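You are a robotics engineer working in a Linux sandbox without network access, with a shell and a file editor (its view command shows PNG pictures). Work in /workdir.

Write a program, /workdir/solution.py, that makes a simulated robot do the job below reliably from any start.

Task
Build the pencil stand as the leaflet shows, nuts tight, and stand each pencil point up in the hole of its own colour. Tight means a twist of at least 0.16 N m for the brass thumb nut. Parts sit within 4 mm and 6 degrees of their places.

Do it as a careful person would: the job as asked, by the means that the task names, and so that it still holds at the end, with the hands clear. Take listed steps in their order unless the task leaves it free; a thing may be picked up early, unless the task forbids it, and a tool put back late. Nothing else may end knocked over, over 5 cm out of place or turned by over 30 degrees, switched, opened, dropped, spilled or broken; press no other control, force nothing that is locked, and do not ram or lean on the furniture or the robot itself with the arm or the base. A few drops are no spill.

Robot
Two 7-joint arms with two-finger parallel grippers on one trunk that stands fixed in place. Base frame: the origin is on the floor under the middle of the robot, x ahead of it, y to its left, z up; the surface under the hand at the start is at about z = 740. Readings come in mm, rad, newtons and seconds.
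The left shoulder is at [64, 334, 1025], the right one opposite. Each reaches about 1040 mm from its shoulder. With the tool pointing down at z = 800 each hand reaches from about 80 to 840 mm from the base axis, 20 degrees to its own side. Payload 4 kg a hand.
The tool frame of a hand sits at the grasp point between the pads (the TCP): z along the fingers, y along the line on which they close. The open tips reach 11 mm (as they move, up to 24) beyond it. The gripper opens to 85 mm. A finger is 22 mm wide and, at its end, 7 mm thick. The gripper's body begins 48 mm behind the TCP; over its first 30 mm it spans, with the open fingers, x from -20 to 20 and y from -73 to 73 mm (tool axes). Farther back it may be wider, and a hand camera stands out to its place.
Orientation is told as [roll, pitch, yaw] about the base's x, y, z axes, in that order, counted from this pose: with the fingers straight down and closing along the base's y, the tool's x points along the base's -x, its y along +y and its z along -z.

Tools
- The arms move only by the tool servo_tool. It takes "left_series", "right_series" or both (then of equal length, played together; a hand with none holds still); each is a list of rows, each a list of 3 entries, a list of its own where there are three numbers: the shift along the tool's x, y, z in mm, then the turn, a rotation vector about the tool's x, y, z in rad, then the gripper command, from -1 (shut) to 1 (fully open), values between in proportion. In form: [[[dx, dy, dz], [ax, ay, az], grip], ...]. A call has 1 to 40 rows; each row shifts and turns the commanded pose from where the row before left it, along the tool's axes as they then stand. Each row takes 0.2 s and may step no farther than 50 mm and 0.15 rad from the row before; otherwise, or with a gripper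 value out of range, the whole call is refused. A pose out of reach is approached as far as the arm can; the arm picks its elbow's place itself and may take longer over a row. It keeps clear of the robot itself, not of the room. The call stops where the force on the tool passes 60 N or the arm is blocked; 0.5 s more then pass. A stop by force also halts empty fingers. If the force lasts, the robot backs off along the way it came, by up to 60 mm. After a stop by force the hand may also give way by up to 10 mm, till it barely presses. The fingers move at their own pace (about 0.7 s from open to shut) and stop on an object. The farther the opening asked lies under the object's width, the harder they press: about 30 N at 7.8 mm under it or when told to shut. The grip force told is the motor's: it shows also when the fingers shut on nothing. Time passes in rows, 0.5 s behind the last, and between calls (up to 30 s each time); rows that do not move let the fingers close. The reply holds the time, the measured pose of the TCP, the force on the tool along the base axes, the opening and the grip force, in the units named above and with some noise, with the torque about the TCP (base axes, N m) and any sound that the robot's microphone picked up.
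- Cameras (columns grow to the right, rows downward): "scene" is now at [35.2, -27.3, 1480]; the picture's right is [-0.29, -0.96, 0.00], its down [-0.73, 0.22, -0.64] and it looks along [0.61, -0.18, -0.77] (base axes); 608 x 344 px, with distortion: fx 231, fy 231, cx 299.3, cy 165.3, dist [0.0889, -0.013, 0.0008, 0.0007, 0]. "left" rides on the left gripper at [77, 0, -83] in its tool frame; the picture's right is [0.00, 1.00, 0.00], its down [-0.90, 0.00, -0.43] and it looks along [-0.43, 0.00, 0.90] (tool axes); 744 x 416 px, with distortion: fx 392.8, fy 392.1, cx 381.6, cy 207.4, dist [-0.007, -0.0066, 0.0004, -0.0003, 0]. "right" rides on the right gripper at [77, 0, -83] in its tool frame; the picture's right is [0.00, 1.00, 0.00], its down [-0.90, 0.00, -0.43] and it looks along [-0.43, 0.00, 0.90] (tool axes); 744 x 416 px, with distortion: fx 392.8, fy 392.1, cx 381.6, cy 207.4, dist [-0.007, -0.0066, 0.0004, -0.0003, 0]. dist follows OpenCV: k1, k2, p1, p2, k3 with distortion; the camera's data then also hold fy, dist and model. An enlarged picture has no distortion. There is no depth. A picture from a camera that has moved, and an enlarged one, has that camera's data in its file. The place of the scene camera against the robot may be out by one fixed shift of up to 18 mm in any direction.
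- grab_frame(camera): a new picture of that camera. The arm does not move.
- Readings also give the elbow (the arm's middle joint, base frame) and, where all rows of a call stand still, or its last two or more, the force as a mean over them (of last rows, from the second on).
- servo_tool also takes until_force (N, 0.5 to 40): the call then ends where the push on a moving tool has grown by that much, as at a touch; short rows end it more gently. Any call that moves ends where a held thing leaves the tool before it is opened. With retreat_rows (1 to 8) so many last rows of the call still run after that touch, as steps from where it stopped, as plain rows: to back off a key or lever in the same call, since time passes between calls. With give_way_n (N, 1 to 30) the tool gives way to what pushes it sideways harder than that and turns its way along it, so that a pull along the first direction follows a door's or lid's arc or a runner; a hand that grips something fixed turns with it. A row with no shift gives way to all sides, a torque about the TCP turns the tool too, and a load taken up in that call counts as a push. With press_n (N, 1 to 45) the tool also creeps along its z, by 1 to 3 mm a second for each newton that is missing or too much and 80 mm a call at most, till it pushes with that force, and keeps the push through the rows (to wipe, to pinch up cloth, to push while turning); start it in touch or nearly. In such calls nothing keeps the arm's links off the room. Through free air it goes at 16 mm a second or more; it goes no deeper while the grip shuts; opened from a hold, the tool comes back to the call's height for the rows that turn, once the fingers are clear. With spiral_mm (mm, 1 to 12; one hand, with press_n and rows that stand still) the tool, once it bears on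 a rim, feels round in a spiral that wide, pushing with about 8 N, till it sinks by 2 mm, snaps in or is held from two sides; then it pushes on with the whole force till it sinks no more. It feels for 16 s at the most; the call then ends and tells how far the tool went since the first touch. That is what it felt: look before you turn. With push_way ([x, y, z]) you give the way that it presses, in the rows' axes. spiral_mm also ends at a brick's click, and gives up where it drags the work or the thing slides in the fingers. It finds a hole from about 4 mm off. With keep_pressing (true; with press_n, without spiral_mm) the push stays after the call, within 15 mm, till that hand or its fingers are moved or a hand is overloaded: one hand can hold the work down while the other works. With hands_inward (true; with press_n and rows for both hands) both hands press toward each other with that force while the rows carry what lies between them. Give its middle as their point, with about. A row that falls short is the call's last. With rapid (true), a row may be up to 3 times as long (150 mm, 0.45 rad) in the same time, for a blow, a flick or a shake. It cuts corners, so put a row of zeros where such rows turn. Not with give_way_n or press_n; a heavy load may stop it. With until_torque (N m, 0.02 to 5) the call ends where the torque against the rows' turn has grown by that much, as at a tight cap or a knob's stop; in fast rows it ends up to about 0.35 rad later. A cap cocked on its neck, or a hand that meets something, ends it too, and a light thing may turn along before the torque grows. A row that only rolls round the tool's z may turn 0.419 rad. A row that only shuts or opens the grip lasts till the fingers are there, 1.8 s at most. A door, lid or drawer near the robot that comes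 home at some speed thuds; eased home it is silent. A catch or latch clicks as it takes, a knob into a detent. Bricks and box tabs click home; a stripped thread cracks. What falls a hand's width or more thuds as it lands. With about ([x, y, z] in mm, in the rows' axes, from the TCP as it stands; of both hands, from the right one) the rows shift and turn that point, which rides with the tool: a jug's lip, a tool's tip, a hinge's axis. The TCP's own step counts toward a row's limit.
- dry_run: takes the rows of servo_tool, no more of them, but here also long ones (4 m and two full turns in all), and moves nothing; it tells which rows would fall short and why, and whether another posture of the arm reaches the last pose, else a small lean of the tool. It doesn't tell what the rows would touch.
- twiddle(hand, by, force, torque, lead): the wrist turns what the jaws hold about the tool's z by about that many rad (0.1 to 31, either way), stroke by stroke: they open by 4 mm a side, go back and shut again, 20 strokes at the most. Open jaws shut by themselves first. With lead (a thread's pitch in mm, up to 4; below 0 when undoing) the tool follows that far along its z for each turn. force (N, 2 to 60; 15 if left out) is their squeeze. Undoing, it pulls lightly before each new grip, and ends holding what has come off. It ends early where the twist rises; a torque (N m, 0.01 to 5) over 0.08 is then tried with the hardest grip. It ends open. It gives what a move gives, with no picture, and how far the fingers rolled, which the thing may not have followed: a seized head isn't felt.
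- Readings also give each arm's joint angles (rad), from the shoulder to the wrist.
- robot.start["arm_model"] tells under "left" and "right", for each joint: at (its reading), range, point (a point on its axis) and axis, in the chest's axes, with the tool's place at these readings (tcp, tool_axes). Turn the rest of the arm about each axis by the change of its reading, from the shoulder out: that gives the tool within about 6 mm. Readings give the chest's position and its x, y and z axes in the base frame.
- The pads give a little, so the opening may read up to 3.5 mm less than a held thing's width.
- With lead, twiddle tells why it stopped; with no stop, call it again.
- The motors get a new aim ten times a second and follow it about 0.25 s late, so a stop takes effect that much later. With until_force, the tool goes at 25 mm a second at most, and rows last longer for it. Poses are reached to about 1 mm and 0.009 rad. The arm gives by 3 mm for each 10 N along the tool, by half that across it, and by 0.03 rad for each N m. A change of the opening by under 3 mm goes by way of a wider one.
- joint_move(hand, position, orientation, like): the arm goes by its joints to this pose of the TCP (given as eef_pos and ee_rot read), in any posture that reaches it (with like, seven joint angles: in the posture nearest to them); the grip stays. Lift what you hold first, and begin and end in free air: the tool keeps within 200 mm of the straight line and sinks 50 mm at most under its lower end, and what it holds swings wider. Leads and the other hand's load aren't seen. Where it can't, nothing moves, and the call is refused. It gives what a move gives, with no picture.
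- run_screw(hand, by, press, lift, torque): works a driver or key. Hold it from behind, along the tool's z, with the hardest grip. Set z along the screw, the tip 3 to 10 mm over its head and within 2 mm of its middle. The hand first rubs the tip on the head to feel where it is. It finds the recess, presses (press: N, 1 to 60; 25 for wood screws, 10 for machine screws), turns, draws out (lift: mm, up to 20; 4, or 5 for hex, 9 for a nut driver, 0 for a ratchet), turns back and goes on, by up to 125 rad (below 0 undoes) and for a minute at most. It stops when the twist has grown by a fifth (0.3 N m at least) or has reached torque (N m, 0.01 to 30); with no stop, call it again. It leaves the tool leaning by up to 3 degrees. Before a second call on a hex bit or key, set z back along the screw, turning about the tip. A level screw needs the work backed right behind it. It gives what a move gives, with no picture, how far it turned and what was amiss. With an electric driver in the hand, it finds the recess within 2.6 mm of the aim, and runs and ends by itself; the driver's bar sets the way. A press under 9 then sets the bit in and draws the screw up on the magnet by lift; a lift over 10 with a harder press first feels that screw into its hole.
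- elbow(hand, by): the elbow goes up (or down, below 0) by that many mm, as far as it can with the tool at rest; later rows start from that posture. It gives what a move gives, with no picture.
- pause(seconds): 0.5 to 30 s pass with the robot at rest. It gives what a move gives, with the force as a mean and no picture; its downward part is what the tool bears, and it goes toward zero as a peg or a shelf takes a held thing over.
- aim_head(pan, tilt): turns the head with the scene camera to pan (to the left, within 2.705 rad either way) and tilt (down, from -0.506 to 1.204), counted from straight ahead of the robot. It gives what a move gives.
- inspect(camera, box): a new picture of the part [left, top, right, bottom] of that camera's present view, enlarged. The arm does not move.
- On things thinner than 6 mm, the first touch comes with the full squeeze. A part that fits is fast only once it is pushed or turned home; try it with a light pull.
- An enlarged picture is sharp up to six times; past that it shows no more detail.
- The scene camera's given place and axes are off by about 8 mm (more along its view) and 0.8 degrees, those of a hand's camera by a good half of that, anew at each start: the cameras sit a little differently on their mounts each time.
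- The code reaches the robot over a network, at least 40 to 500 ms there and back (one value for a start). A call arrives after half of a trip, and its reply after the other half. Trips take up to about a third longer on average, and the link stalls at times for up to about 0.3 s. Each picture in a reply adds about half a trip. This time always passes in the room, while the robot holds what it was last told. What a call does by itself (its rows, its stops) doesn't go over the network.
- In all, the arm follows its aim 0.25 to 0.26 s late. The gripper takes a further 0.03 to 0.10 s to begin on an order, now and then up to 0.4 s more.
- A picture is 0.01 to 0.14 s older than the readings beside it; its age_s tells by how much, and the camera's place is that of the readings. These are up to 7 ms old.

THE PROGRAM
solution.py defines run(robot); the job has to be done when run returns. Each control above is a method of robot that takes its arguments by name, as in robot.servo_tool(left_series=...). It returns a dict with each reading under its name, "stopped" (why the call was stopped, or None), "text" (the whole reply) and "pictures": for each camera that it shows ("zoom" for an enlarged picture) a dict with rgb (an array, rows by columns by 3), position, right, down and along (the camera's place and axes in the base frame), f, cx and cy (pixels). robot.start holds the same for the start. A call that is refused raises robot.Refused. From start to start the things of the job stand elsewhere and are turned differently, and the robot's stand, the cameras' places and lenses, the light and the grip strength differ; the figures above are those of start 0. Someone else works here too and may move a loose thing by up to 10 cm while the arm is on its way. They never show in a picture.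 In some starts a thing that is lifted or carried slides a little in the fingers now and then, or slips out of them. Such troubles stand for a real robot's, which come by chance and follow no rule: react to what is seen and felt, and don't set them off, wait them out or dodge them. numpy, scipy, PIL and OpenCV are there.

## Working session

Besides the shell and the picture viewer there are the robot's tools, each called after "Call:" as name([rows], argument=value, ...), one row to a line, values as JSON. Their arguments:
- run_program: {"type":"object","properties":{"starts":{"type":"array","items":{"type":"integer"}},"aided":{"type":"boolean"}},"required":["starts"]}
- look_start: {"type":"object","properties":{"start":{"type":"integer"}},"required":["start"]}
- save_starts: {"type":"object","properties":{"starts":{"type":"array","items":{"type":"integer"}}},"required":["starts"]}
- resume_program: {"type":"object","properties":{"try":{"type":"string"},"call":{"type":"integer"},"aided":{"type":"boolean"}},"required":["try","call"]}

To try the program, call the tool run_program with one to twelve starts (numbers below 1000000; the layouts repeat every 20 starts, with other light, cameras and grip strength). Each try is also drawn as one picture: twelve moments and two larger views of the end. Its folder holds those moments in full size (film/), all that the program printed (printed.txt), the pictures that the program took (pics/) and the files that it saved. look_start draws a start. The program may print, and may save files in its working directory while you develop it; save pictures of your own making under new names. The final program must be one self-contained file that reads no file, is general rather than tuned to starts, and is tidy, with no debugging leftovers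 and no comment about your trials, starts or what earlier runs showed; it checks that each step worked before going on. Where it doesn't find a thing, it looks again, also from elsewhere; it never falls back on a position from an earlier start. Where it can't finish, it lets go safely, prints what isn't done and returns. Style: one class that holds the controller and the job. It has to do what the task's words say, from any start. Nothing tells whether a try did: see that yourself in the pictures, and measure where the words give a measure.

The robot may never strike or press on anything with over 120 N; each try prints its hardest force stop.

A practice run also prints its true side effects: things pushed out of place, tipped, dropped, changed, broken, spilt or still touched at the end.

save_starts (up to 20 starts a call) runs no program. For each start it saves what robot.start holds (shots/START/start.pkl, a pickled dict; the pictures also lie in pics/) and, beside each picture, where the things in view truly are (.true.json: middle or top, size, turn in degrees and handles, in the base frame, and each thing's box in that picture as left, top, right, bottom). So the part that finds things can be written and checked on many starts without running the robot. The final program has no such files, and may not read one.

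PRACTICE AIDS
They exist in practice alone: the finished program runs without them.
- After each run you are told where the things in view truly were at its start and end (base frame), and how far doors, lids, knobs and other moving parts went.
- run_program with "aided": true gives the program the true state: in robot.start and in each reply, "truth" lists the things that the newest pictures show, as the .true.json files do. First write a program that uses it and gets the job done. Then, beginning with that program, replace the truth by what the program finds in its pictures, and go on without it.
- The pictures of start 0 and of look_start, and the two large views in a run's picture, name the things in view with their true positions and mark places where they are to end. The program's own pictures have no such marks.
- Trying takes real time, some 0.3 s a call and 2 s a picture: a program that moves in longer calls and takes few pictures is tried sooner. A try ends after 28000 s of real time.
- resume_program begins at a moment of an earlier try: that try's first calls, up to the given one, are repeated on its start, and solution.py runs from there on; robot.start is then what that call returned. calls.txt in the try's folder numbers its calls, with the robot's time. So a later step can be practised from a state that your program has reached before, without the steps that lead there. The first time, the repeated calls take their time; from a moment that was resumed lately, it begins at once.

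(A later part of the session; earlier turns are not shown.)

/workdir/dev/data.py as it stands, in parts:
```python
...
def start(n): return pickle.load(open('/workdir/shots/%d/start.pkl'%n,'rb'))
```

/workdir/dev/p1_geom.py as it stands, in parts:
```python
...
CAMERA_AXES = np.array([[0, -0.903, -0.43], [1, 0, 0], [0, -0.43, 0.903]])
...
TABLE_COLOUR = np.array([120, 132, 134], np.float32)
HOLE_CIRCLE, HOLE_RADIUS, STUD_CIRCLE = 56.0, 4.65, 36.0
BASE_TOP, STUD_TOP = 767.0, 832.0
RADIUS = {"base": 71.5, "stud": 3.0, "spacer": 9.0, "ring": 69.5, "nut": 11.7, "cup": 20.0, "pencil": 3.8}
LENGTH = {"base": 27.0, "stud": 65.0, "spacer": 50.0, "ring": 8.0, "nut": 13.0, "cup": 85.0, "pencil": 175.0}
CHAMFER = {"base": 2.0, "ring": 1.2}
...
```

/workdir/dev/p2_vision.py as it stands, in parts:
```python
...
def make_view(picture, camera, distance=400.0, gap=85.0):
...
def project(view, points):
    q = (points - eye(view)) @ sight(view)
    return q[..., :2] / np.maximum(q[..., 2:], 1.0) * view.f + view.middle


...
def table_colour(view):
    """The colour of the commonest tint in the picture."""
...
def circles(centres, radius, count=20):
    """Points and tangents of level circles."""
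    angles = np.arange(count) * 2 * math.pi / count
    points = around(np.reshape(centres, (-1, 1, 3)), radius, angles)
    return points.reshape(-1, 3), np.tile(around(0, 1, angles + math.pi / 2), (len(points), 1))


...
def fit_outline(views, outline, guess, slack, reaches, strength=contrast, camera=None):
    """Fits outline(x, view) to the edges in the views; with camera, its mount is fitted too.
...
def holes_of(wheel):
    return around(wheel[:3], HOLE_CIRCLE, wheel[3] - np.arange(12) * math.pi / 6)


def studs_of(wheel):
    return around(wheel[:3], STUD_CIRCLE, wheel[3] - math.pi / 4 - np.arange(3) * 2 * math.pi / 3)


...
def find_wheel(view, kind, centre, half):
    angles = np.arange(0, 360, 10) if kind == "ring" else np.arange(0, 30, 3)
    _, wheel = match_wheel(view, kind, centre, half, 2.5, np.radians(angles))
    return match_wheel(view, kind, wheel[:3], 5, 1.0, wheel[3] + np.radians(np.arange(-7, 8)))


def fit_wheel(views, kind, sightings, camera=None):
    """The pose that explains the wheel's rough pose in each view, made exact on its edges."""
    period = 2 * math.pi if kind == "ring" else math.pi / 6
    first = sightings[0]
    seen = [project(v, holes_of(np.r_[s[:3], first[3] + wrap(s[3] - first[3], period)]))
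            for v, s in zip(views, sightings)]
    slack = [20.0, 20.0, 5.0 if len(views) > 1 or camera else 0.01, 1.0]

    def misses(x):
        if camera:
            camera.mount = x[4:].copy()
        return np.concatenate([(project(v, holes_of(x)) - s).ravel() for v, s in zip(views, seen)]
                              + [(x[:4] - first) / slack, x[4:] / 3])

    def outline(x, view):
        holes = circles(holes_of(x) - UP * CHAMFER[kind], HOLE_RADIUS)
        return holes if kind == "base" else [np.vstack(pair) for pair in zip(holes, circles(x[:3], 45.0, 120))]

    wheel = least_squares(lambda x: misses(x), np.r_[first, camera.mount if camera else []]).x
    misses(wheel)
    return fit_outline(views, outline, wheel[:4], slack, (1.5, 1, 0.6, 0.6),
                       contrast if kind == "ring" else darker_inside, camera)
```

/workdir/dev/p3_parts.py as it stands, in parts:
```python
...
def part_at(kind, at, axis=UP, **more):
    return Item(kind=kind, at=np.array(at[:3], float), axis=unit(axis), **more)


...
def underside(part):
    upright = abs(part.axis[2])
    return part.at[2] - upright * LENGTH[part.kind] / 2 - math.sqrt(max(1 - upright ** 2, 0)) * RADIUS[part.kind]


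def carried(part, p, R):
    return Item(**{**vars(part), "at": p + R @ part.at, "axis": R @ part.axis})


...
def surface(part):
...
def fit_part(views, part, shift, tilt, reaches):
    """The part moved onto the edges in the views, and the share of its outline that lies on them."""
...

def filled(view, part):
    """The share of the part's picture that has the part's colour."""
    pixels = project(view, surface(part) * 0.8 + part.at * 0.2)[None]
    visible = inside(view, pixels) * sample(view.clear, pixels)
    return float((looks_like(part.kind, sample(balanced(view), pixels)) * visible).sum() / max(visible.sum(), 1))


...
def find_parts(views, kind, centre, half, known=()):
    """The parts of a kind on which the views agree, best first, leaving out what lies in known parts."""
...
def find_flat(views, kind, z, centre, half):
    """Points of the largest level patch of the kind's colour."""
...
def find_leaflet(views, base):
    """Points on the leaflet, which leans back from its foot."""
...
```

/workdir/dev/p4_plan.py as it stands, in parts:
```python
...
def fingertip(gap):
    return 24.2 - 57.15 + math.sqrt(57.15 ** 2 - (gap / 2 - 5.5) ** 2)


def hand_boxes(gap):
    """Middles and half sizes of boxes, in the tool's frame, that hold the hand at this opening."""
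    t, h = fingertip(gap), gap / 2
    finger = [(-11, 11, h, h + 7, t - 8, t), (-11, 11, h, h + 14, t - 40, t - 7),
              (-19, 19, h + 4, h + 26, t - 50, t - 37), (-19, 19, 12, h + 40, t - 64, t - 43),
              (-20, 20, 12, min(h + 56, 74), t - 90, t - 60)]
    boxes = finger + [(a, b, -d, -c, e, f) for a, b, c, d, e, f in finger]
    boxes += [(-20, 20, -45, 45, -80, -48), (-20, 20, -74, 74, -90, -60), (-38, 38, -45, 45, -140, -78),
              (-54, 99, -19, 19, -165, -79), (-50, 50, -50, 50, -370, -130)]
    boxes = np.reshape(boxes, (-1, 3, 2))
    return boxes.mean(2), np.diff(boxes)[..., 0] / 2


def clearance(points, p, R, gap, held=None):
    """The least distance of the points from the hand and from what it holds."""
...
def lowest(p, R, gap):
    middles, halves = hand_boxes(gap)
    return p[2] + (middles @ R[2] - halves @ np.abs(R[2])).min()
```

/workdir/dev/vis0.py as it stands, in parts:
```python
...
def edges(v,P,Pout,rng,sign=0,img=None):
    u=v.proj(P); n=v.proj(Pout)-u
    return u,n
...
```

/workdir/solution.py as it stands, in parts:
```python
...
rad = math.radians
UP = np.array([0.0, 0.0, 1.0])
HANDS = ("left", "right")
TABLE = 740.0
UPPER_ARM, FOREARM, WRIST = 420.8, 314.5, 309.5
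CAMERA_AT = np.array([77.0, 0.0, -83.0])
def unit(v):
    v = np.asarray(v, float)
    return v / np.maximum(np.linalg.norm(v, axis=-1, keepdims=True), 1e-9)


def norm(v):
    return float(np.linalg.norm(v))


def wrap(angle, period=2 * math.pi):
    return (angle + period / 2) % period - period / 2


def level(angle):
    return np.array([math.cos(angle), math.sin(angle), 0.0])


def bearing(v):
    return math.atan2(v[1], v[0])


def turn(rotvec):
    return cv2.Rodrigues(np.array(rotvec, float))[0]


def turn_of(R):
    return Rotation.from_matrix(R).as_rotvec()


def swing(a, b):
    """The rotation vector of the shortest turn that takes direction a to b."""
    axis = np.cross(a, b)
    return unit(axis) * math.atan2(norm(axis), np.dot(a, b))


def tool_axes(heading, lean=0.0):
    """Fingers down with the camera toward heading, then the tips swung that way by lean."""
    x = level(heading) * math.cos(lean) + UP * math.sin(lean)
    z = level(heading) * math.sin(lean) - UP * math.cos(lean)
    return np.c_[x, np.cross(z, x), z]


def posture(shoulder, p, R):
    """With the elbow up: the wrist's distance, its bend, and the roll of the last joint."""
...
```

View /workdir/tmp/m.png

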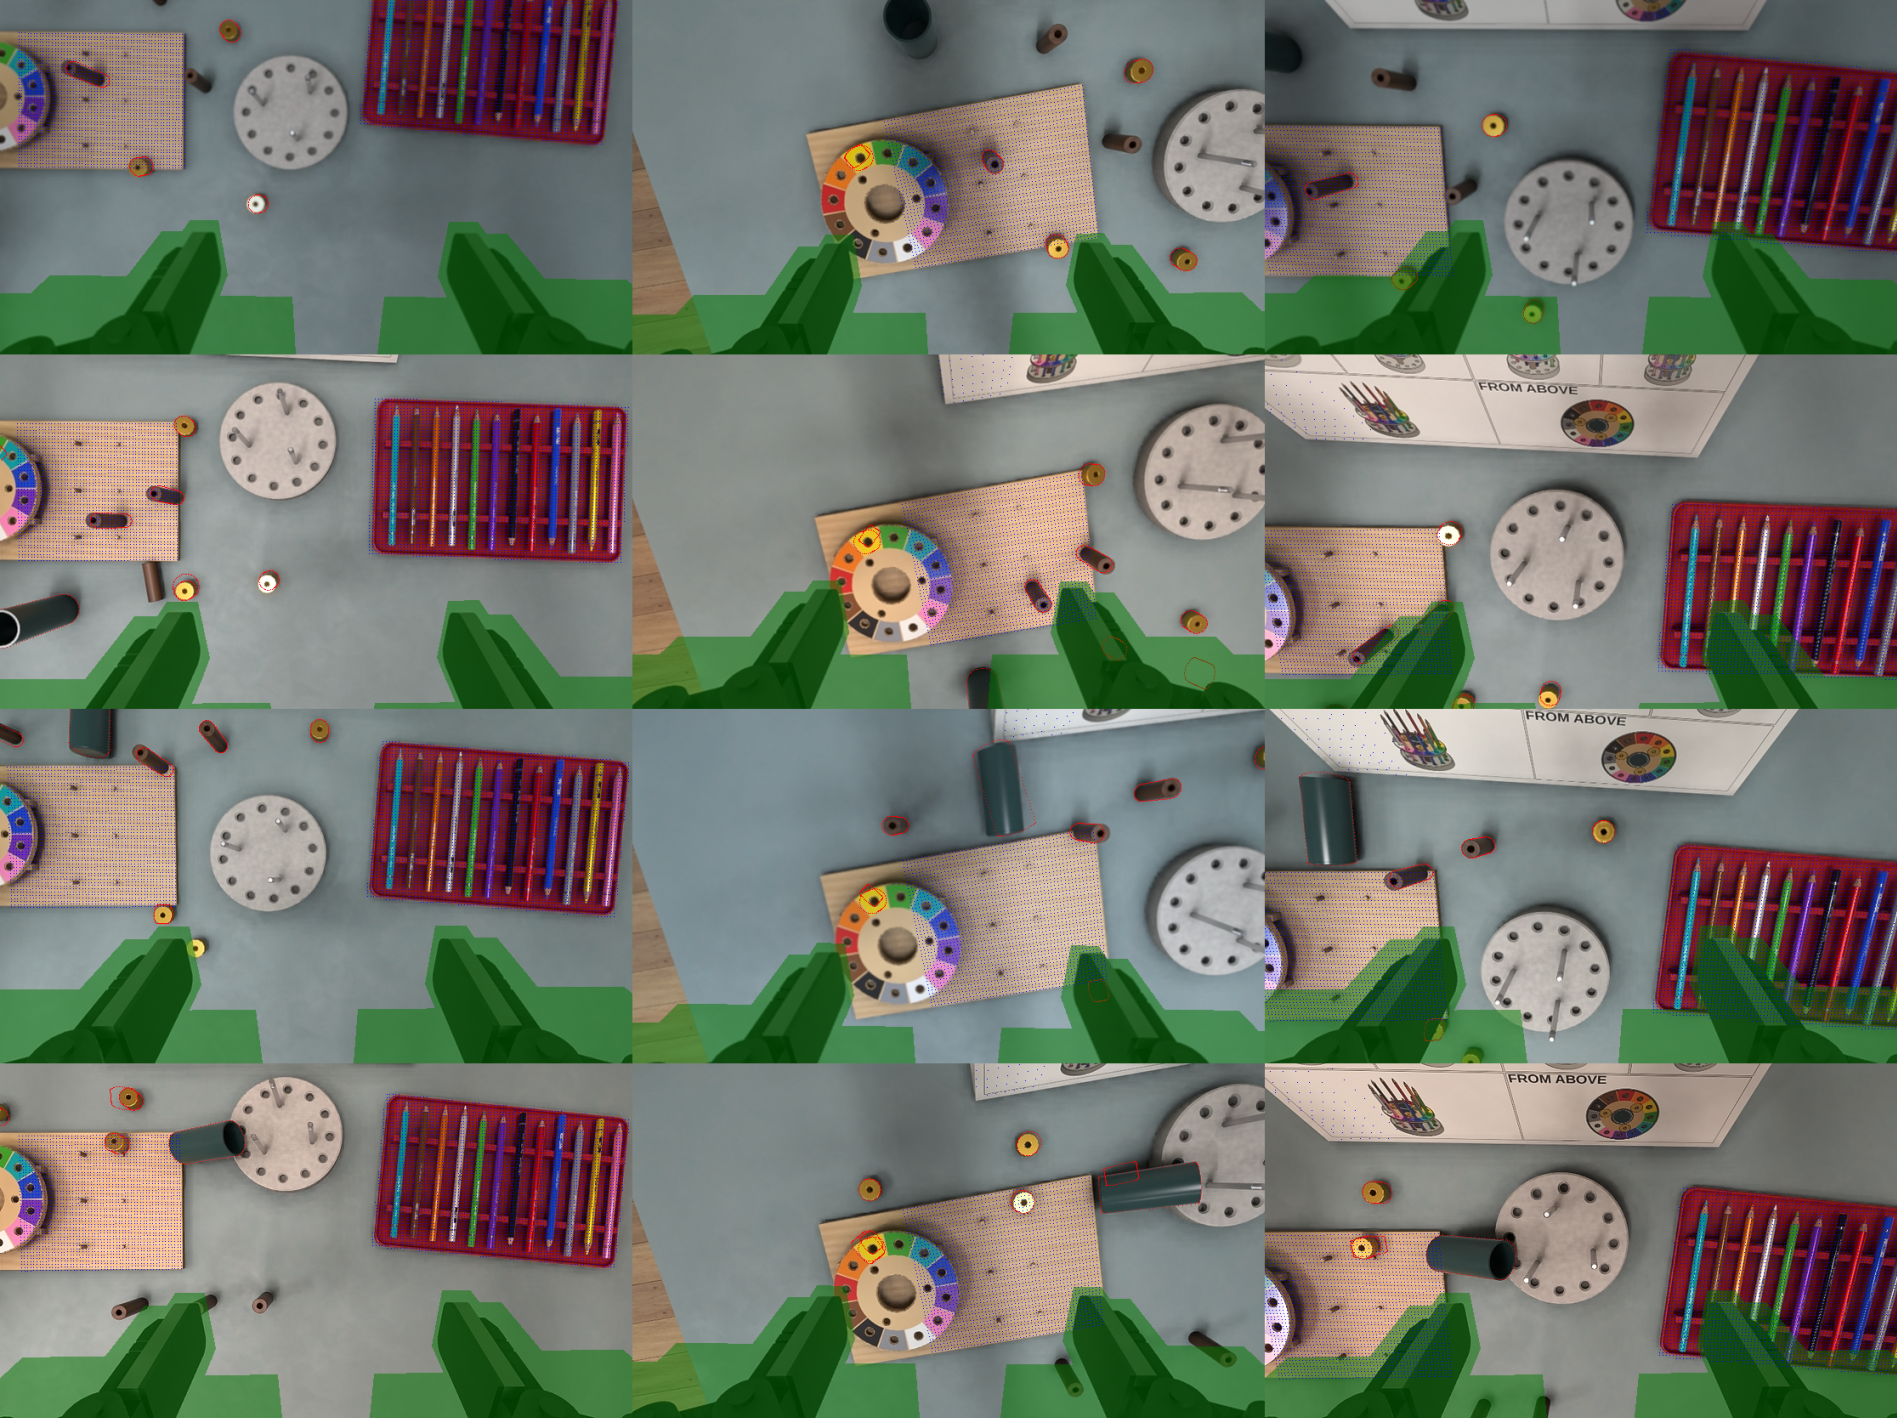

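```bash
cd /workdir; python3 - <<'E'
s=open('/workdir/dev/p4_plan.py').read()
s=s.replace('''(-19, 19, 12, h + 40, t - 64, t - 43),
              (-20, 20, 12, min(h + 56, 74), t - 90, t - 60)]
    boxes = finger + [(a, b, -d, -c, e, f) for a, b, c, d, e, f in finger]
''','''(-19, 19, h + 4, h + 40, t - 64, t - 43),
              (-20, 20, 12, min(h + 56, 74), t - 90, t - 52)]
    boxes = [(a, b, *sorted((side * c, side * d)), e, f) for a, b, c, d, e, f in finger for side in (-1, 1)]
''')
s+='''

def reach(shoulder, p, R):
    """How far (mm) the pose lies within the arm's reach."""
    distance, bend, _ = posture(shoulder, p, R)
    return min(729 - distance, distance - 280, 300 * (rad(112) - bend))


def grips_on(part):
    """Ways to grip a part near its top: tool position, tool axes, and a cost."""
    down, bite = {"spacer": (12, 12), "nut": (6.5, 4), "cup": (5, 6)}[part.kind]
    upright = part.axis[2] > 0.995
    for side in (1,) if part.kind == "cup" or part.axis[2] > 0.5 else (1, -1):
        axis = side * part.axis
        for heading in np.radians(np.arange(0, 360, 15)) + bearing(axis):
            for lean in (0, 10, -10, 20, -20, 30, -30, 40, -40, 50, -50):
                R = tool_axes(heading, rad(lean))
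                skew = math.acos(np.clip(-R[:, 2] @ axis, -1, 1))
                if abs(R[:, 1] @ axis) > 0.1 or skew > rad(141):
                    continue
                R = turn(swing(R[:, 1], unit(R[:, 1] - axis * (R[:, 1] @ axis)))) @ R
                pinch = part.at + axis * (LENGTH[part.kind] / 2 - (down if upright else max(down, min(16, LENGTH[part.kind] / 2))))
                for depth in (bite + 4 * (not upright), bite, 3, 0.5):
                    yield pinch - R[:, 2] * (fingertip(2 * RADIUS[part.kind]) - depth), R, axis, abs(lean) + 3 * (bite - depth)
'''
open('/workdir/dev/p4_plan.py','w').write(s)
s=open('/workdir/dev/p2_vision.py').read()
s=s.replace("[:10]:","[:8]:")
open('/workdir/dev/p2_vision.py','w').write(s)
E
cat > dev/p5_job.py <<'E'

class PencilStand:
    """Drives the two arms and builds the stand. A step that goes wrong raises RuntimeError."""

    def __init__(self, robot):
        self.robot, self.now = robot, robot.start
        model = robot.start["arm_model"]
        self.shoulder = {h: np.r_[model[h]["point"][0][:2], model[h]["point"][1][2]] + robot.start["chest position"]
                         for h in HANDS}
        self.aim = {h: self.pose(h) for h in HANDS}
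        self.gap = dict.fromkeys(HANDS, 85.0)
        self.held = dict.fromkeys(HANDS)
        self.cameras = {h: Item(mount=np.zeros(6), gain=np.ones(3, np.float32)) for h in HANDS}
        self.base = self.ring = None
        self.loose, self.built = [], []
        self.ground = self.leaflet = np.zeros((0, 3))

    # Moving

    def pose(self, hand):
        R = Rotation.from_euler("xyz", self.now[hand + "_ee_rot"]).as_matrix() @ np.diag([-1.0, 1.0, -1.0])
        return np.array(self.now[hand + "_eef_pos"], float), R

    def load(self, hand):
        """What the hand holds, in the base frame."""
        return carried(self.held[hand], *self.pose(hand))

    def steps(self, hand, waypoints, stride=48.0):
        """Poses one row apart through the waypoints, rolling the way that the last joint allows."""
        p0, R0 = self.aim[hand]
        roll = self.now[hand + "_joint angles"][6] * (1 if hand == "right" else -1)
        path = []
        for p1, R1 in waypoints:
            tilt = swing(R0[:, 2], R1[:, 2])
            twist = turn_of((turn(tilt) @ R0).T @ R1)[2]
            _, bends, rolls = zip(*[posture(self.shoulder[hand], p0 + s * (p1 - p0), turn(s * tilt) @ R0)
                                    for s in np.linspace(0, 1, 12)])
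            roll += np.unwrap(rolls)[-1] - rolls[0] - twist
            if abs(roll) > math.pi and min(bends) > 0.15:
                twist += math.copysign(2 * math.pi, roll)
                roll = wrap(roll)
            n = math.ceil(max(norm(tilt) / 0.14, norm(p1 - p0) / stride, 1))
            spare = max(abs(twist) - math.sqrt((0.145 * n) ** 2 - norm(tilt) ** 2), 0) * np.sign(twist)
            count = math.ceil(abs(spare) / 0.41)
            path += [(p0, R0 @ turn([0, 0, spare * (k + 1) / count])) for k in range(count)]
            path += [(p0 + (p1 - p0) * s, turn(tilt * s) @ R0 @ turn([0, 0, spare + (twist - spare) * s]))
                     for s in np.r_[1:n + 1, n] / n]
            p0, R0 = p1, R1
        return path[:-1]

    def play(self, paths, **options):
        """Runs the hands along their paths; returns why they stopped early, or None."""
        count, stop = max(map(len, paths.values())), None
        for first in range(0, count, 40):
            series = {}
            for hand, path in paths.items():
                poses = [self.aim[hand]] + [path[min(k, len(path) - 1)] for k in range(first, min(first + 40, count))]
                series[hand + "_series"] = [
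                    [(R.T @ (q - p)).round(3).tolist(), turn_of(R.T @ Q).round(6).tolist(), self.gap[hand] / 42.5 - 1]
                    for (p, R), (q, Q) in zip(poses, poses[1:])]
                self.aim[hand] = poses[-1]
            self.now = self.robot.servo_tool(**series, **options)
            stop = self.now["stopped"] or next((key for key in self.now if "out of reach" in key), None)
            if stop:
                break
        for hand in paths:
            (p, R), (q, Q) = self.aim[hand], self.pose(hand)
            off = turn_of(Q @ R.T)
            if stop or "press_n" in options or norm(q - p) > 4 or norm(off) > 0.02:
                self.aim[hand] = q, Q
            else:
                self.aim[hand] = (p + q) / 2, turn(0.3 * off) @ R
        return stop

    def move(self, hand, *waypoints, stride=48.0):
        stop = self.play({hand: self.steps(hand, waypoints, stride)})
        if stop:
            raise RuntimeError(f"the {hand} hand was stopped: {stop}")

    def shift(self, hand, by, stride=25.0):
        p, R = self.aim[hand]
        self.move(hand, (p + by, R), stride=stride)

    def feel(self, hand, by, force):
        """Shifts the hand until it touches something; tells whether it did."""
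        p, R = self.aim[hand]
        return bool(self.play({hand: self.steps(hand, [(p + by, R)], 5.0)}, until_force=force))

    def settle(self, hand, p, R, tip=(0, 0, 0)):
        """Corrects the pose until the point tip of the tool's frame is where p and R put it."""
        for attempt in range(4):
            q, Q = self.pose(hand)
            off = turn_of(R @ Q.T)
            if attempt > 1 or norm(off) < 0.007:
                off = np.zeros(3)
            miss = p + R @ tip - q - turn(off) @ Q @ tip
            if norm(miss[:2]) < 0.6 and abs(miss[2]) < 1 and not off.any():
                return
            self.move(hand, (self.aim[hand][0] + miss, turn(off) @ self.aim[hand][1]))

    def grip(self, hand, gap):
        self.gap[hand] = gap
        self.play({hand: [self.aim[hand]]})
        return self.now[hand + "_grip_width"]

    def obstacles(self, but=None):
        return np.vstack([self.leaflet] + [surface(part) for part in self.loose + self.built if part is not but])

    def room(self, hand, p, R, points):
        """The least distance of the hand at this pose, and of its load, from the points and the table."""
        held = self.held[hand]
        gap = 2 * RADIUS[held.kind] if held and held.kind != "ring" else 51 if held else self.gap[hand]
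        low = min(lowest(p, R, gap), underside(carried(held, p, R)) if held else 1e3)
        return min(clearance(points, p, R, gap, held), low - TABLE, 20 + 5 * reach(self.shoulder[hand], p, R))

    def route(self, hand, p, R, vias=()):
        """A path to the pose, no higher than it needs to be to keep clear of everything."""
        points = np.vstack([self.obstacles(), self.ground[::3]])
        p0, R0 = self.aim[hand]
        enough = min(18, self.room(hand, p0, R0, points), self.room(hand, p, R, points)) - 1

        def raised(q, Q, z):
            q = np.r_[q[:2], z]
            while posture(self.shoulder[hand], q, Q)[0] > 727:
                q[:2] += 4 * unit((self.shoulder[hand] - q + WRIST * Q[:, 2])[:2])
            return q, Q

        inward = (p0 + p) / 2 + 130 * unit(self.shoulder[hand] - (p0 + p) / 2)
        best = -math.inf, None
        for rise in (0, 25, 50, 80, 120, 170, 230):
            z = min(max(p0[2], p[2]) + rise, 1150)
            for via in ([], *vias, [inward]):
                way = [raised(p0, R0, z)] * bool(z > p0[2] + 1) + [raised(q, R, z) for q in via]
                way += [raised(p, R, z)] * bool(z > p[2] + 1) + [(p, R)]
                least = 18
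                for pose in self.steps(hand, way, 20.0):
                    least = min(least, self.room(hand, *pose, points))
                    if least <= best[0]:
                        break
                if least >= enough:
                    return self.steps(hand, way)
                best = max(best, (least, way), key=lambda option: option[0])
        if best[0] < min(2, enough):
            raise RuntimeError(f"no free way for the {hand} hand")
        return self.steps(hand, best[1])

    def travel(self, vias=(), **poses):
        stop = self.play({hand: self.route(hand, *pose, vias) for hand, pose in poses.items()})
        if stop:
            raise RuntimeError(f"a hand was stopped on its way: {stop}")

    # Looking

    def viewpoint(self, hand, target, heading, lean, distance):
        """A free pose near the one wished for, with the target a little above the picture's middle."""
        points = self.obstacles()
        changes = [(h, l, d) for h in range(-90, 91, 15) for l in (0, -10, 10, 20, -20) for d in (0, 40, 80, 140)]
        for h, l, d in sorted(changes, key=lambda c: abs(c[0]) + 1.5 * abs(c[1]) + 0.4 * c[2]):
            R = tool_axes(heading + rad(h), rad(lean + l))
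            p = target - R @ (CAMERA_AT + (distance + d) * np.array([-0.334, 0, 0.943]))
            if reach(self.shoulder[hand], p, R) > 10 and self.room(hand, p, R, points) > 19:
                return p, R
        raise RuntimeError("no place to look from")

    def look(self, hand, target, radius=1e3):
        """A picture from the hand's camera, enlarged to show radius (mm) around the target."""
        lens = self.robot.start["pictures"][hand]
        p, R = self.pose(hand)
        q = (R.T @ (target - p) - CAMERA_AT) @ CAMERA_AXES
        size = np.array(lens["rgb"].shape[1::-1])
        half = size / size[1] * np.clip(lens["f"] * (radius + 10) / max(q[2], 50), 40, size[1] / 2)
        middle = np.clip([lens["cx"], lens["cy"]] + lens["f"] * q[:2] / max(q[2], 50), half, size - half)
        reply = self.robot.inspect(camera=hand, box=[int(x) for x in np.r_[middle - half, middle + half]])
        return make_view(reply["pictures"]["zoom"], self.cameras[hand], norm(q), self.now[hand + "_grip_width"])

    def look_from(self, hand, target, radius, *angles):
        """One picture for each (heading from the arm's own, lean, distance)."""
        views = []
        for heading, lean, distance in angles:
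            heading = bearing(target - self.shoulder[hand]) + rad(heading)
            self.travel(**{hand: self.viewpoint(hand, target, heading, lean, distance)})
            views.append(self.look(hand, target, radius))
        return views

    def park(self, hand):
        side = 1 if hand == "left" else -1
        self.travel(**{hand: (np.array([400, side * 520, 1030.0]), tool_axes(rad(-side * 20), rad(15)))})

    def overview(self, variant=0):
        """Slanting pictures of the whole work from both hands."""
        views, swerve = [], (0, 15, -15)[variant % 3]
        for left, right in (((570, 60, -10), (570, -160, 10)), ((580, 40, -65), (580, -200, 65))):
            targets = {h: np.array([x, y, TABLE]) for h, (x, y, _) in zip(HANDS, (left, right))}
            self.travel(**{h: self.viewpoint(h, targets[h], rad(a + swerve), 50, 430)
                           for h, (_, _, a) in zip(HANDS, (left, right))})
            views += [self.look(h, targets[h]) for h in HANDS]
        return views

    def calibrate(self):
        """Finds the base, and sets the colours and true places of both hand cameras by it."""
        self.travel(left=(np.array([430, 200, 1080.0]), tool_axes(rad(-15))),
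                    right=(np.array([440, -330, 1080.0]), tool_axes(0)))
        for variant in range(3):
            views = self.overview(variant)
            for camera in self.cameras.values():
                camera.gain = TABLE_COLOUR / np.mean([table_colour(v) for v in views if v.camera is camera], 0)
            score, base = max((find_wheel(v, "base", [600, -100, BASE_TOP], (250, 400)) for v in views[1::2]),
                              key=lambda match: match[0])
            if score > 0.45:
                break
        else:
            raise RuntimeError("the base is not to be seen")
        self.leaflet = find_leaflet(views, part_at("base", base[:3] - 13.5 * UP))
        self.set_base(base)
        self.park("left")
        close = self.look_from("right", base[:3], 72, (90, 40, 250), (0, 0, 300), (-90, 40, 250))
        for half in (25, 6):
            sightings = [find_wheel(v, "base", base[:3], half)[1] for v in close]
            base, share = fit_wheel(close, "base", sightings, self.cameras["right"])
        if share < 0.6:
            raise RuntimeError("the base does not show clearly")
        self.set_base(find_studs(close, base))
        self.park("right")
        close = self.look_from("left", base[:3], 72, (30, 50, 320), (-30, 50, 280))
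        for half in (25, 6):
            sightings = [find_wheel(v, "base", base[:3], half)[1] for v in close]
            fit_wheel(close, "base", sightings, self.cameras["left"], base)
        return views

    def set_base(self, base):
        """Takes the base's new pose, and moves along what is built on it."""
        if self.base is None:
            self.built = [part_at("base", base[:3] - 13.5 * UP)] + [part_at("stud", s + 32.5 * UP) for s in studs_of(base)]
        else:
            R = turn([0, 0, base[3] - self.base[3]])
            self.built = [carried(part, base[:3] - R @ self.base[:3], R) for part in self.built]
        self.base = base

    def take_stock(self, views):
        """Lists the loose parts and the low things that the fingers must not land on."""
        centre, half = np.array([600, -130, 0]), (270, 420)
        known = list(self.built)
        self.loose = []
        if not self.count("ring"):
            score, ring = max((find_wheel(v, "ring", centre + 768 * UP, half) for v in views), key=lambda match: match[0])
            if score > 0.66:
                self.loose.append(part_at("ring", ring[:3] - 4 * UP, red=level(ring[3])))
        for kind, total in (("cup", 1), ("spacer", 3), ("nut", 3)):
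            self.loose += find_parts(views, kind, centre, half, known + self.loose)[:total - self.count(kind)]
        self.ground = np.vstack([find_flat(views, "board", TABLE + 8, centre, (300, 500)),
                                 find_flat(views, "tray", TABLE + 16, centre - [0, 300, 0], (300, 400))])

    def count(self, kind):
        return sum(part.kind == kind for part in self.built)

    def examine(self, part):
        """The part's exact pose, from two close pictures."""
        size = math.hypot(RADIUS[part.kind], LENGTH[part.kind] / 2)
        views = self.look_from("right", part.at, size + 15, (40, 60, 240), (-40, 60, 240))
        others = [other for other in self.loose + self.built if other is not part]
        found = find_parts(views, part.kind, part.at, size + 15, others)
        if not found:
            raise RuntimeError(f"the {part.kind} is not where it was")
        found, share = fit_part(views, min(found, key=lambda other: norm(other.at - part.at)), 3, 0.1, (1, 0.6))
        if found.axis[2] > math.cos(rad(4)):
            found, share = fit_part(views, part_at(part.kind, found.at), 2, 1e-4, (1, 0.6))
        if share < 0.4:
            raise RuntimeError(f"the {part.kind} does not show clearly")
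        part.at, part.axis = found.at, found.axis
E
python3 - <<'E'
s=open('/workdir/dev/p2_vision.py').read()
old=s[s.index('def fit_wheel'):]
new='''def fit_wheel(views, kind, sightings, camera=None, known=None):
    """The pose that explains the wheel's rough pose in each view, made exact on its edges.

    With camera its mount is fitted too, and with a known pose only that."""
    period = 2 * math.pi if kind == "ring" else math.pi / 6
    first = sightings[0] if known is None else known
    seen = [project(v, holes_of(np.r_[s[:3], first[3] + wrap(s[3] - first[3], period)]))
            for v, s in zip(views, sightings)]
    slack = np.array([20.0, 20.0, 5.0 if len(views) > 1 else 0.01, 1.0]) * (1 if known is None else 1e-3)

    def misses(x):
        if camera:
            camera.mount = x[4:].copy()
        return np.concatenate([(project(v, holes_of(x)) - s).ravel() for v, s in zip(views, seen)]
                              + [(x[:4] - first) / slack, x[4:] / 3])

    def outline(x, view):
        holes = circles(holes_of(x) - UP * CHAMFER[kind], HOLE_RADIUS)
        return holes if kind == "base" else [np.vstack(pair) for pair in zip(holes, circles(x[:3], 45.0, 120))]

    wheel = least_squares(misses, np.r_[first, camera.mount if camera else []]).x
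    misses(wheel)
    return fit_outline(views, outline, wheel[:4], slack, (1.5, 1, 0.6, 0.6),
                       contrast if kind == "ring" else darker_inside, camera)
'''
s=s.replace(old,new)
open('/workdir/dev/p2_vision.py','w').write(s)
s=open('/workdir/dev/p3_parts.py').read()
s=s.replace('''def filled(view''','''def find_studs(views, base):
    """The base's pose, turned by whole pockets until its studs are where the views show them."""
    def shows(pose):
        return sum(fit_part(views, part_at("stud", foot + UP * LENGTH["stud"] / 2), 0.3, 1e-3, (0.6,))[1]
                   for foot in studs_of(pose))

    return max((base + [0, 0, 0, k * math.pi / 6] for k in range(4)), key=shows)


def filled(view''')
open('/workdir/dev/p3_parts.py','w').write(s)
E
cat > dev/harness.py <<'E'

import pickle, time, traceback
LOG = open("log.txt", "w")
def log(*a):
    LOG.write(" ".join(str(np.round(x, 2)) if isinstance(x, (np.ndarray, float)) else show(x) for x in a) + "\n"); LOG.flush()
def show(x):
    if isinstance(x, Item) and hasattr(x, "kind"):
        return "<%s %s %s %s>" % (getattr(x, "colour", "") + x.kind, x.at.round(1), x.axis.round(3), round(getattr(x, "score", 0), 2))
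    if isinstance(x, (list, tuple)): return "[" + ", ".join(show(y) for y in x) + "]"
    if isinstance(x, np.ndarray): return str(x.round(2)) if x.size < 7 else "R(z=%s,x=%s)" % (x[:, 2].round(2), x[:, 0].round(2)) if x.shape == (3, 3) else "arr%s" % (x.shape,)
    if isinstance(x, Item): return "view"
    if isinstance(x, float): return "%.2f" % x
    return str(x)[:300]
np.set_printoptions(suppress=True, linewidth=200)
class Spy:
    def __init__(s, robot): s.robot = robot; s.start = robot.start; s.n = 0; s.Refused = robot.Refused; s.truth = {}
    def __getattr__(s, name):
        def call(**k):
            r = getattr(s.robot, name)(**k); s.n += 1
            hands = [h for h in HANDS if h + "_series" in k or k.get("hand") == h]
            opts = {a: (len(b) if "series" in a else b) for a, b in k.items()}
            std = ("eef_pos", "ee_rot", "contact_force", "torque", "grip_width", "finger_force", "joint angles", "elbow", "chest", "head pan", "joints allow", "mean force")
            extra = {a: b for a, b in r.items() if a not in ("text", "pictures", "truth", "time") and not any(t in a for t in std) and b is not None}
            log("  #%d t=%.1f" % (s.n, r.get("time", 0)), name, opts, *["%s p=%s F=%s T=%s w=%s ff=%s j7=%s" % (h, r[h + "_eef_pos"], r[h + "_contact_force"], r[h + "_torque"], r[h + "_grip_width"], r[h + "_finger_force"], r[h + "_joint angles"][6]) for h in hands if h + "_eef_pos" in r], str(extra) if extra else "")
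            if name in ("twiddle",) or "spiral_mm" in k: LOG.write("     TEXT " + " | ".join(l for l in r["text"].split("\n") if not l.startswith(("left_", "right_", "chest", "head", "time", "left joints", "right joints")))[:700] + "\n")
            return r
        return call
def trace(names, funcs=()):
    def wrapm(name, f, skip):
        def g(*a, **k):
            if skip: log(">", name, show(a[skip:]), show(list(k.items())) if k else "")
            try: r = f(*a, **k)
            except RuntimeError as e:
                log("!", name, e); raise
            if r is not None: log("<", name, show(r))
            return r
        return g
    for name in names: setattr(PencilStand, name, wrapm(name, getattr(PencilStand, name), 1))
    for name in funcs: globals()[name] = wrapm(name, globals()[name], 0)
def dump(job, name="state.pkl"):
    pickle.dump({k: v for k, v in vars(job).items() if k not in ("robot", "now")}, open(name, "wb"))
E
cat > dev/tail_survey.py <<'E'

trace(["examine", "take_stock", "calibrate", "set_base"], ["find_parts", "fit_wheel"])
def run(robot):
    job = PencilStand(Spy(robot))
    try:
        views = job.calibrate()
        job.take_stock(views)
        log(job.loose); dump(job)
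        job.park("left")
        for part in job.loose:
            if part.kind != "ring":
                try: job.examine(part)
                except RuntimeError as e: print(e)
                log("EXAMINED", part)
    except Exception:
        print(traceback.format_exc())
    dump(job); print(len(job.loose), job.now["time"])
E
cat > dev/build.sh <<'E'
#!/bin/bash
# build.sh [tail]  -> solution.py (with a tail: dev harness included)
cd /workdir
if [ -z "$1" ]; then cat dev/p[1-9]_*.py dev/final_tail.py > solution.py; else cat dev/p[1-9]_*.py dev/harness.py dev/tail_$1.py > solution.py; fi
python3 -m pyflakes solution.py 2>/dev/null || python3 -m py_compile solution.py
E
chmod +x dev/build.sh; dev/build.sh survey; wc -l solution.py
```

```text
870 solution.py
```

Call:
run_program(starts=[0,4])

```text
start 0: the program ran to its end; ended at 16 s after 5 calls; force stops 0; side effects: none; picture: runs/012_start0/film.png
truly, at the start (base frame, mm): stone stand base middle [612.0, -211.0, 786.0], turned -90.0 degrees; walnut spacer middle [656.0, 45.0, 773.0], turned 45.0 degrees; walnut spacer middle [766.0, -34.0, 765.0], turned -28.0 degrees; walnut spacer middle [650.0, -94.0, 765.0], turned -180.0 degrees; colour wheel ring middle [630.0, 168.0, 764.0], turned -15.0 degrees; teal brush cup middle [796.0, 99.0, 782.0], turned 91.0 degrees; signal red pencil middle [681.0, -507.0, 760.0], turned 175.0 degrees; bright orange pencil middle [694.0, -383.0, 760.0], turned 175.0 degrees; canary yellow pencil middle [679.0, -582.0, 760.0], turned -5.0 degrees; meadow green pencil middle [688.0, -433.0, 760.0], turned 175.0 degrees; lake teal pencil middle [699.0, -333.0, 760.0], turned 175.0 degrees; true blue pencil middle [683.0, -533.0, 760.0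], turned -5.0 degrees; royal purple pencil middle [686.0, -458.0, 760.0], turned 175.0 degrees; lotus pink pencil middle [675.0, -607.0, 760.0], turned 175.0 degrees; chalk white pencil middle [694.0, -408.0, 760.0], turned 175.0 degrees; mist grey pencil middle [677.0, -557.0, 760.0], turned 175.0 degrees
truly, at the end (base frame, mm): stone stand base middle [612.0, -211.0, 786.0], turned -90.0 degrees; walnut spacer middle [656.0, 45.0, 773.0], turned 45.0 degrees; walnut spacer middle [766.0, -34.0, 765.0], turned -28.0 degrees; walnut spacer middle [650.0, -94.0, 765.0], turned -180.0 degrees; colour wheel ring middle [630.0, 168.0, 764.0], turned -15.0 degrees; teal brush cup middle [796.0, 99.0, 782.0], turned 91.0 degrees; signal red pencil middle [681.0, -507.0, 760.0], turned 175.0 degrees; bright orange pencil middle [694.0, -383.0, 760.0], turned 175.0 degrees; canary yellow pencil middle [679.0, -582.0, 760.0], turned -5.0 degrees; meadow green pencil middle [688.0, -433.0, 760.0], turned 175.0 degrees; lake teal pencil middle [699.0, -333.0, 760.0], turned 175.0 degrees; true blue pencil middle [683.0, -533.0, 760.0], turned -5.0 degrees; royal purple pencil middle [686.0, -458.0, 760.0], turned 175.0 degrees; lotus pink pencil middle [675.0, -607.0, 760.0], turned 175.0 degrees; chalk white pencil middle [694.0, -408.0, 760.0], turned 175.0 degrees; mist grey pencil middle [677.0, -557.0, 760.0], turned 175.0 degrees
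Traceback (most recent call last):
  File "solution.py", line 859, in run
    views = job.calibrate()
  File "solution.py", line 844, in g
    try: r = f(*a, **k)
             ~^^^^^^^^^
  File "solution.py", line 747, in calibrate
    views = self.overview(variant)
  File "solution.py", line 737, in overview
    self.travel(**{h: self.viewpoint(h, targets[h], rad(a + swerve), 50, 430)
    ~~~~~~~~~~~^^^^^^^^^^^^^^^^^^^^^^^^^^^^^^^^^^^^^^^^^^^^^^^^^^^^^^^^^^^^^^
  File "solution.py", line 693, in travel
    raise RuntimeError(f"a hand was stopped on its way: {stop}")
RuntimeError: a hand was stopped on its way: right hand out of reach, approached as far as the arm can

0 15.4

start 4: the program ran to its end; ended at 16 s after 5 calls; force stops 0; side effects: none; picture: runs/012_start4/film.png
truly, at the start (base frame, mm): stone stand base middle [564.0, -196.0, 786.0], turned -83.0 degrees; walnut spacer middle [675.0, -59.0, 773.0], turned 15.0 degrees; walnut spacer middle [705.0, -132.0, 765.0], turned -97.0 degrees; walnut spacer middle [716.0, 135.0, 765.0], turned -48.0 degrees; colour wheel ring middle [588.0, 160.0, 764.0], turned -15.0 degrees; teal brush cup middle [730.0, 23.0, 760.0], turned 87.0 degrees; signal red pencil middle [589.0, -529.0, 760.0], turned 175.0 degrees; bright orange pencil middle [602.0, -404.0, 760.0], turned 175.0 degrees; canary yellow pencil middle [587.0, -604.0, 760.0], turned -5.0 degrees; meadow green pencil middle [596.0, -454.0, 760.0], turned 175.0 degrees; lake teal pencil middle [606.0, -355.0, 760.0], turned 175.0 degrees; true blue pencil middle [591.0, -554.0, 760.0], turned -5.0 degrees; royal purple pencil middle [594.0, -479.0, 760.0], turned 175.0 degrees; lotus pink pencil middle [583.0, -629.0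, 760.0], turned 175.0 degrees; chalk white pencil middle [602.0, -430.0, 760.0], turned 175.0 degrees; mist grey pencil middle [585.0, -579.0, 760.0], turned 175.0 degrees
truly, at the end (base frame, mm): stone stand base middle [564.0, -196.0, 786.0], turned -83.0 degrees; walnut spacer middle [675.0, -59.0, 773.0], turned 15.0 degrees; walnut spacer middle [705.0, -132.0, 765.0], turned -97.0 degrees; walnut spacer middle [716.0, 135.0, 765.0], turned -48.0 degrees; colour wheel ring middle [588.0, 160.0, 764.0], turned -15.0 degrees; teal brush cup middle [730.0, 23.0, 760.0], turned 87.0 degrees; signal red pencil middle [589.0, -529.0, 760.0], turned 175.0 degrees; bright orange pencil middle [602.0, -404.0, 760.0], turned 175.0 degrees; canary yellow pencil middle [587.0, -604.0, 760.0], turned -5.0 degrees; meadow green pencil middle [596.0, -454.0, 760.0], turned 175.0 degrees; lake teal pencil middle [606.0, -355.0, 760.0], turned 175.0 degrees; true blue pencil middle [591.0, -554.0, 760.0], turned -5.0 degrees; royal purple pencil middle [594.0, -479.0, 760.0], turned 175.0 degrees; lotus pink pencil middle [583.0, -629.0, 760.0], turned 175.0 degrees; chalk white pencil middle [602.0, -430.0, 760.0], turned 175.0 degrees; mist grey pencil middle [585.0, -579.0, 760.0], turned 175.0 degrees
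Traceback (most recent call last):
  File "solution.py", line 859, in run
    views = job.calibrate()
  File "solution.py", line 844, in g
    try: r = f(*a, **k)
             ~^^^^^^^^^
  File "solution.py", line 747, in calibrate
    views = self.overview(variant)
  File "solution.py", line 737, in overview
    self.travel(**{h: self.viewpoint(h, targets[h], rad(a + swerve), 50, 430)
    ~~~~~~~~~~~^^^^^^^^^^^^^^^^^^^^^^^^^^^^^^^^^^^^^^^^^^^^^^^^^^^^^^^^^^^^^^
  File "solution.py", line 693, in travel
    raise RuntimeError(f"a hand was stopped on its way: {stop}")
RuntimeError: a hand was stopped on its way: right hand out of reach, approached as far as the arm can

0 16.1
```

```bash
cd /workdir; cat runs/012_start0/log.txt; cat runs/012_start0/calls.txt
```

```text
> calibrate [] 
  #1 t=5.0 servo_tool {'left_series': 13, 'right_series': 13} left p=[432.0, 199.1, 1080.1] F=[-0.1, -0.1, -0.3] T=[0.02, 0.02, 0.0] w=85.1 ff=0.0 j7=0.188 right p=[439.0, -330.5, 1078.1] F=[-0.3, -1.1, 0.5] T=[0.03, 0.03, 0.02] w=85.3 ff=0.0 j7=-0.265 
  #2 t=8.8 servo_tool {'left_series': 8, 'right_series': 8} left p=[416.1, 88.2, 1029.5] F=[-0.1, -0.3, -0.6] T=[0.03, -0.02, -0.04] w=85.1 ff=0.1 j7=-1.379 right p=[418.9, -186.0, 1028.3] F=[0.8, 0.0, 0.2] T=[0.03, 0.03, -0.01] w=85.3 ff=0.1 j7=0.255 
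  #3 t=0.0 inspect {'camera': 'left', 'box': [0, 0, 744, 416]} {'0.98 times; it has an f, cx and cy of its own': ''}
  #4 t=0.0 inspect {'camera': 'right', 'box': [0, 0, 744, 416]} {'0.98 times; it has an f, cx and cy of its own': ''}
  #5 t=15.4 servo_tool {'left_series': 21, 'right_series': 21} left p=[492.2, 224.0, 999.9] F=[0.6, 0.5, -0.6] T=[0.0, 0.0, 0.0] w=85.1 ff=0.0 j7=0.546 right p=[416.8, -186.4, 1031.0] F=[0.1, 0.6, 0.7] T=[-0.01, -0.01, 0.0] w=85.3 ff=0.1 j7=-3.063 {'right hand out of reach, approached as far as the arm can': "row 11 (row 11: the arm would meet the robot's body; short by 0.0 mm and 0.227 rad)"}
! calibrate a hand was stopped on its way: right hand out of reach, approached as far as the arm can
1 5.0 s servo_tool
2 8.8 s servo_tool
3 9.1 s inspect
4 9.6 s inspect
5 15.4 s servo_tool
```

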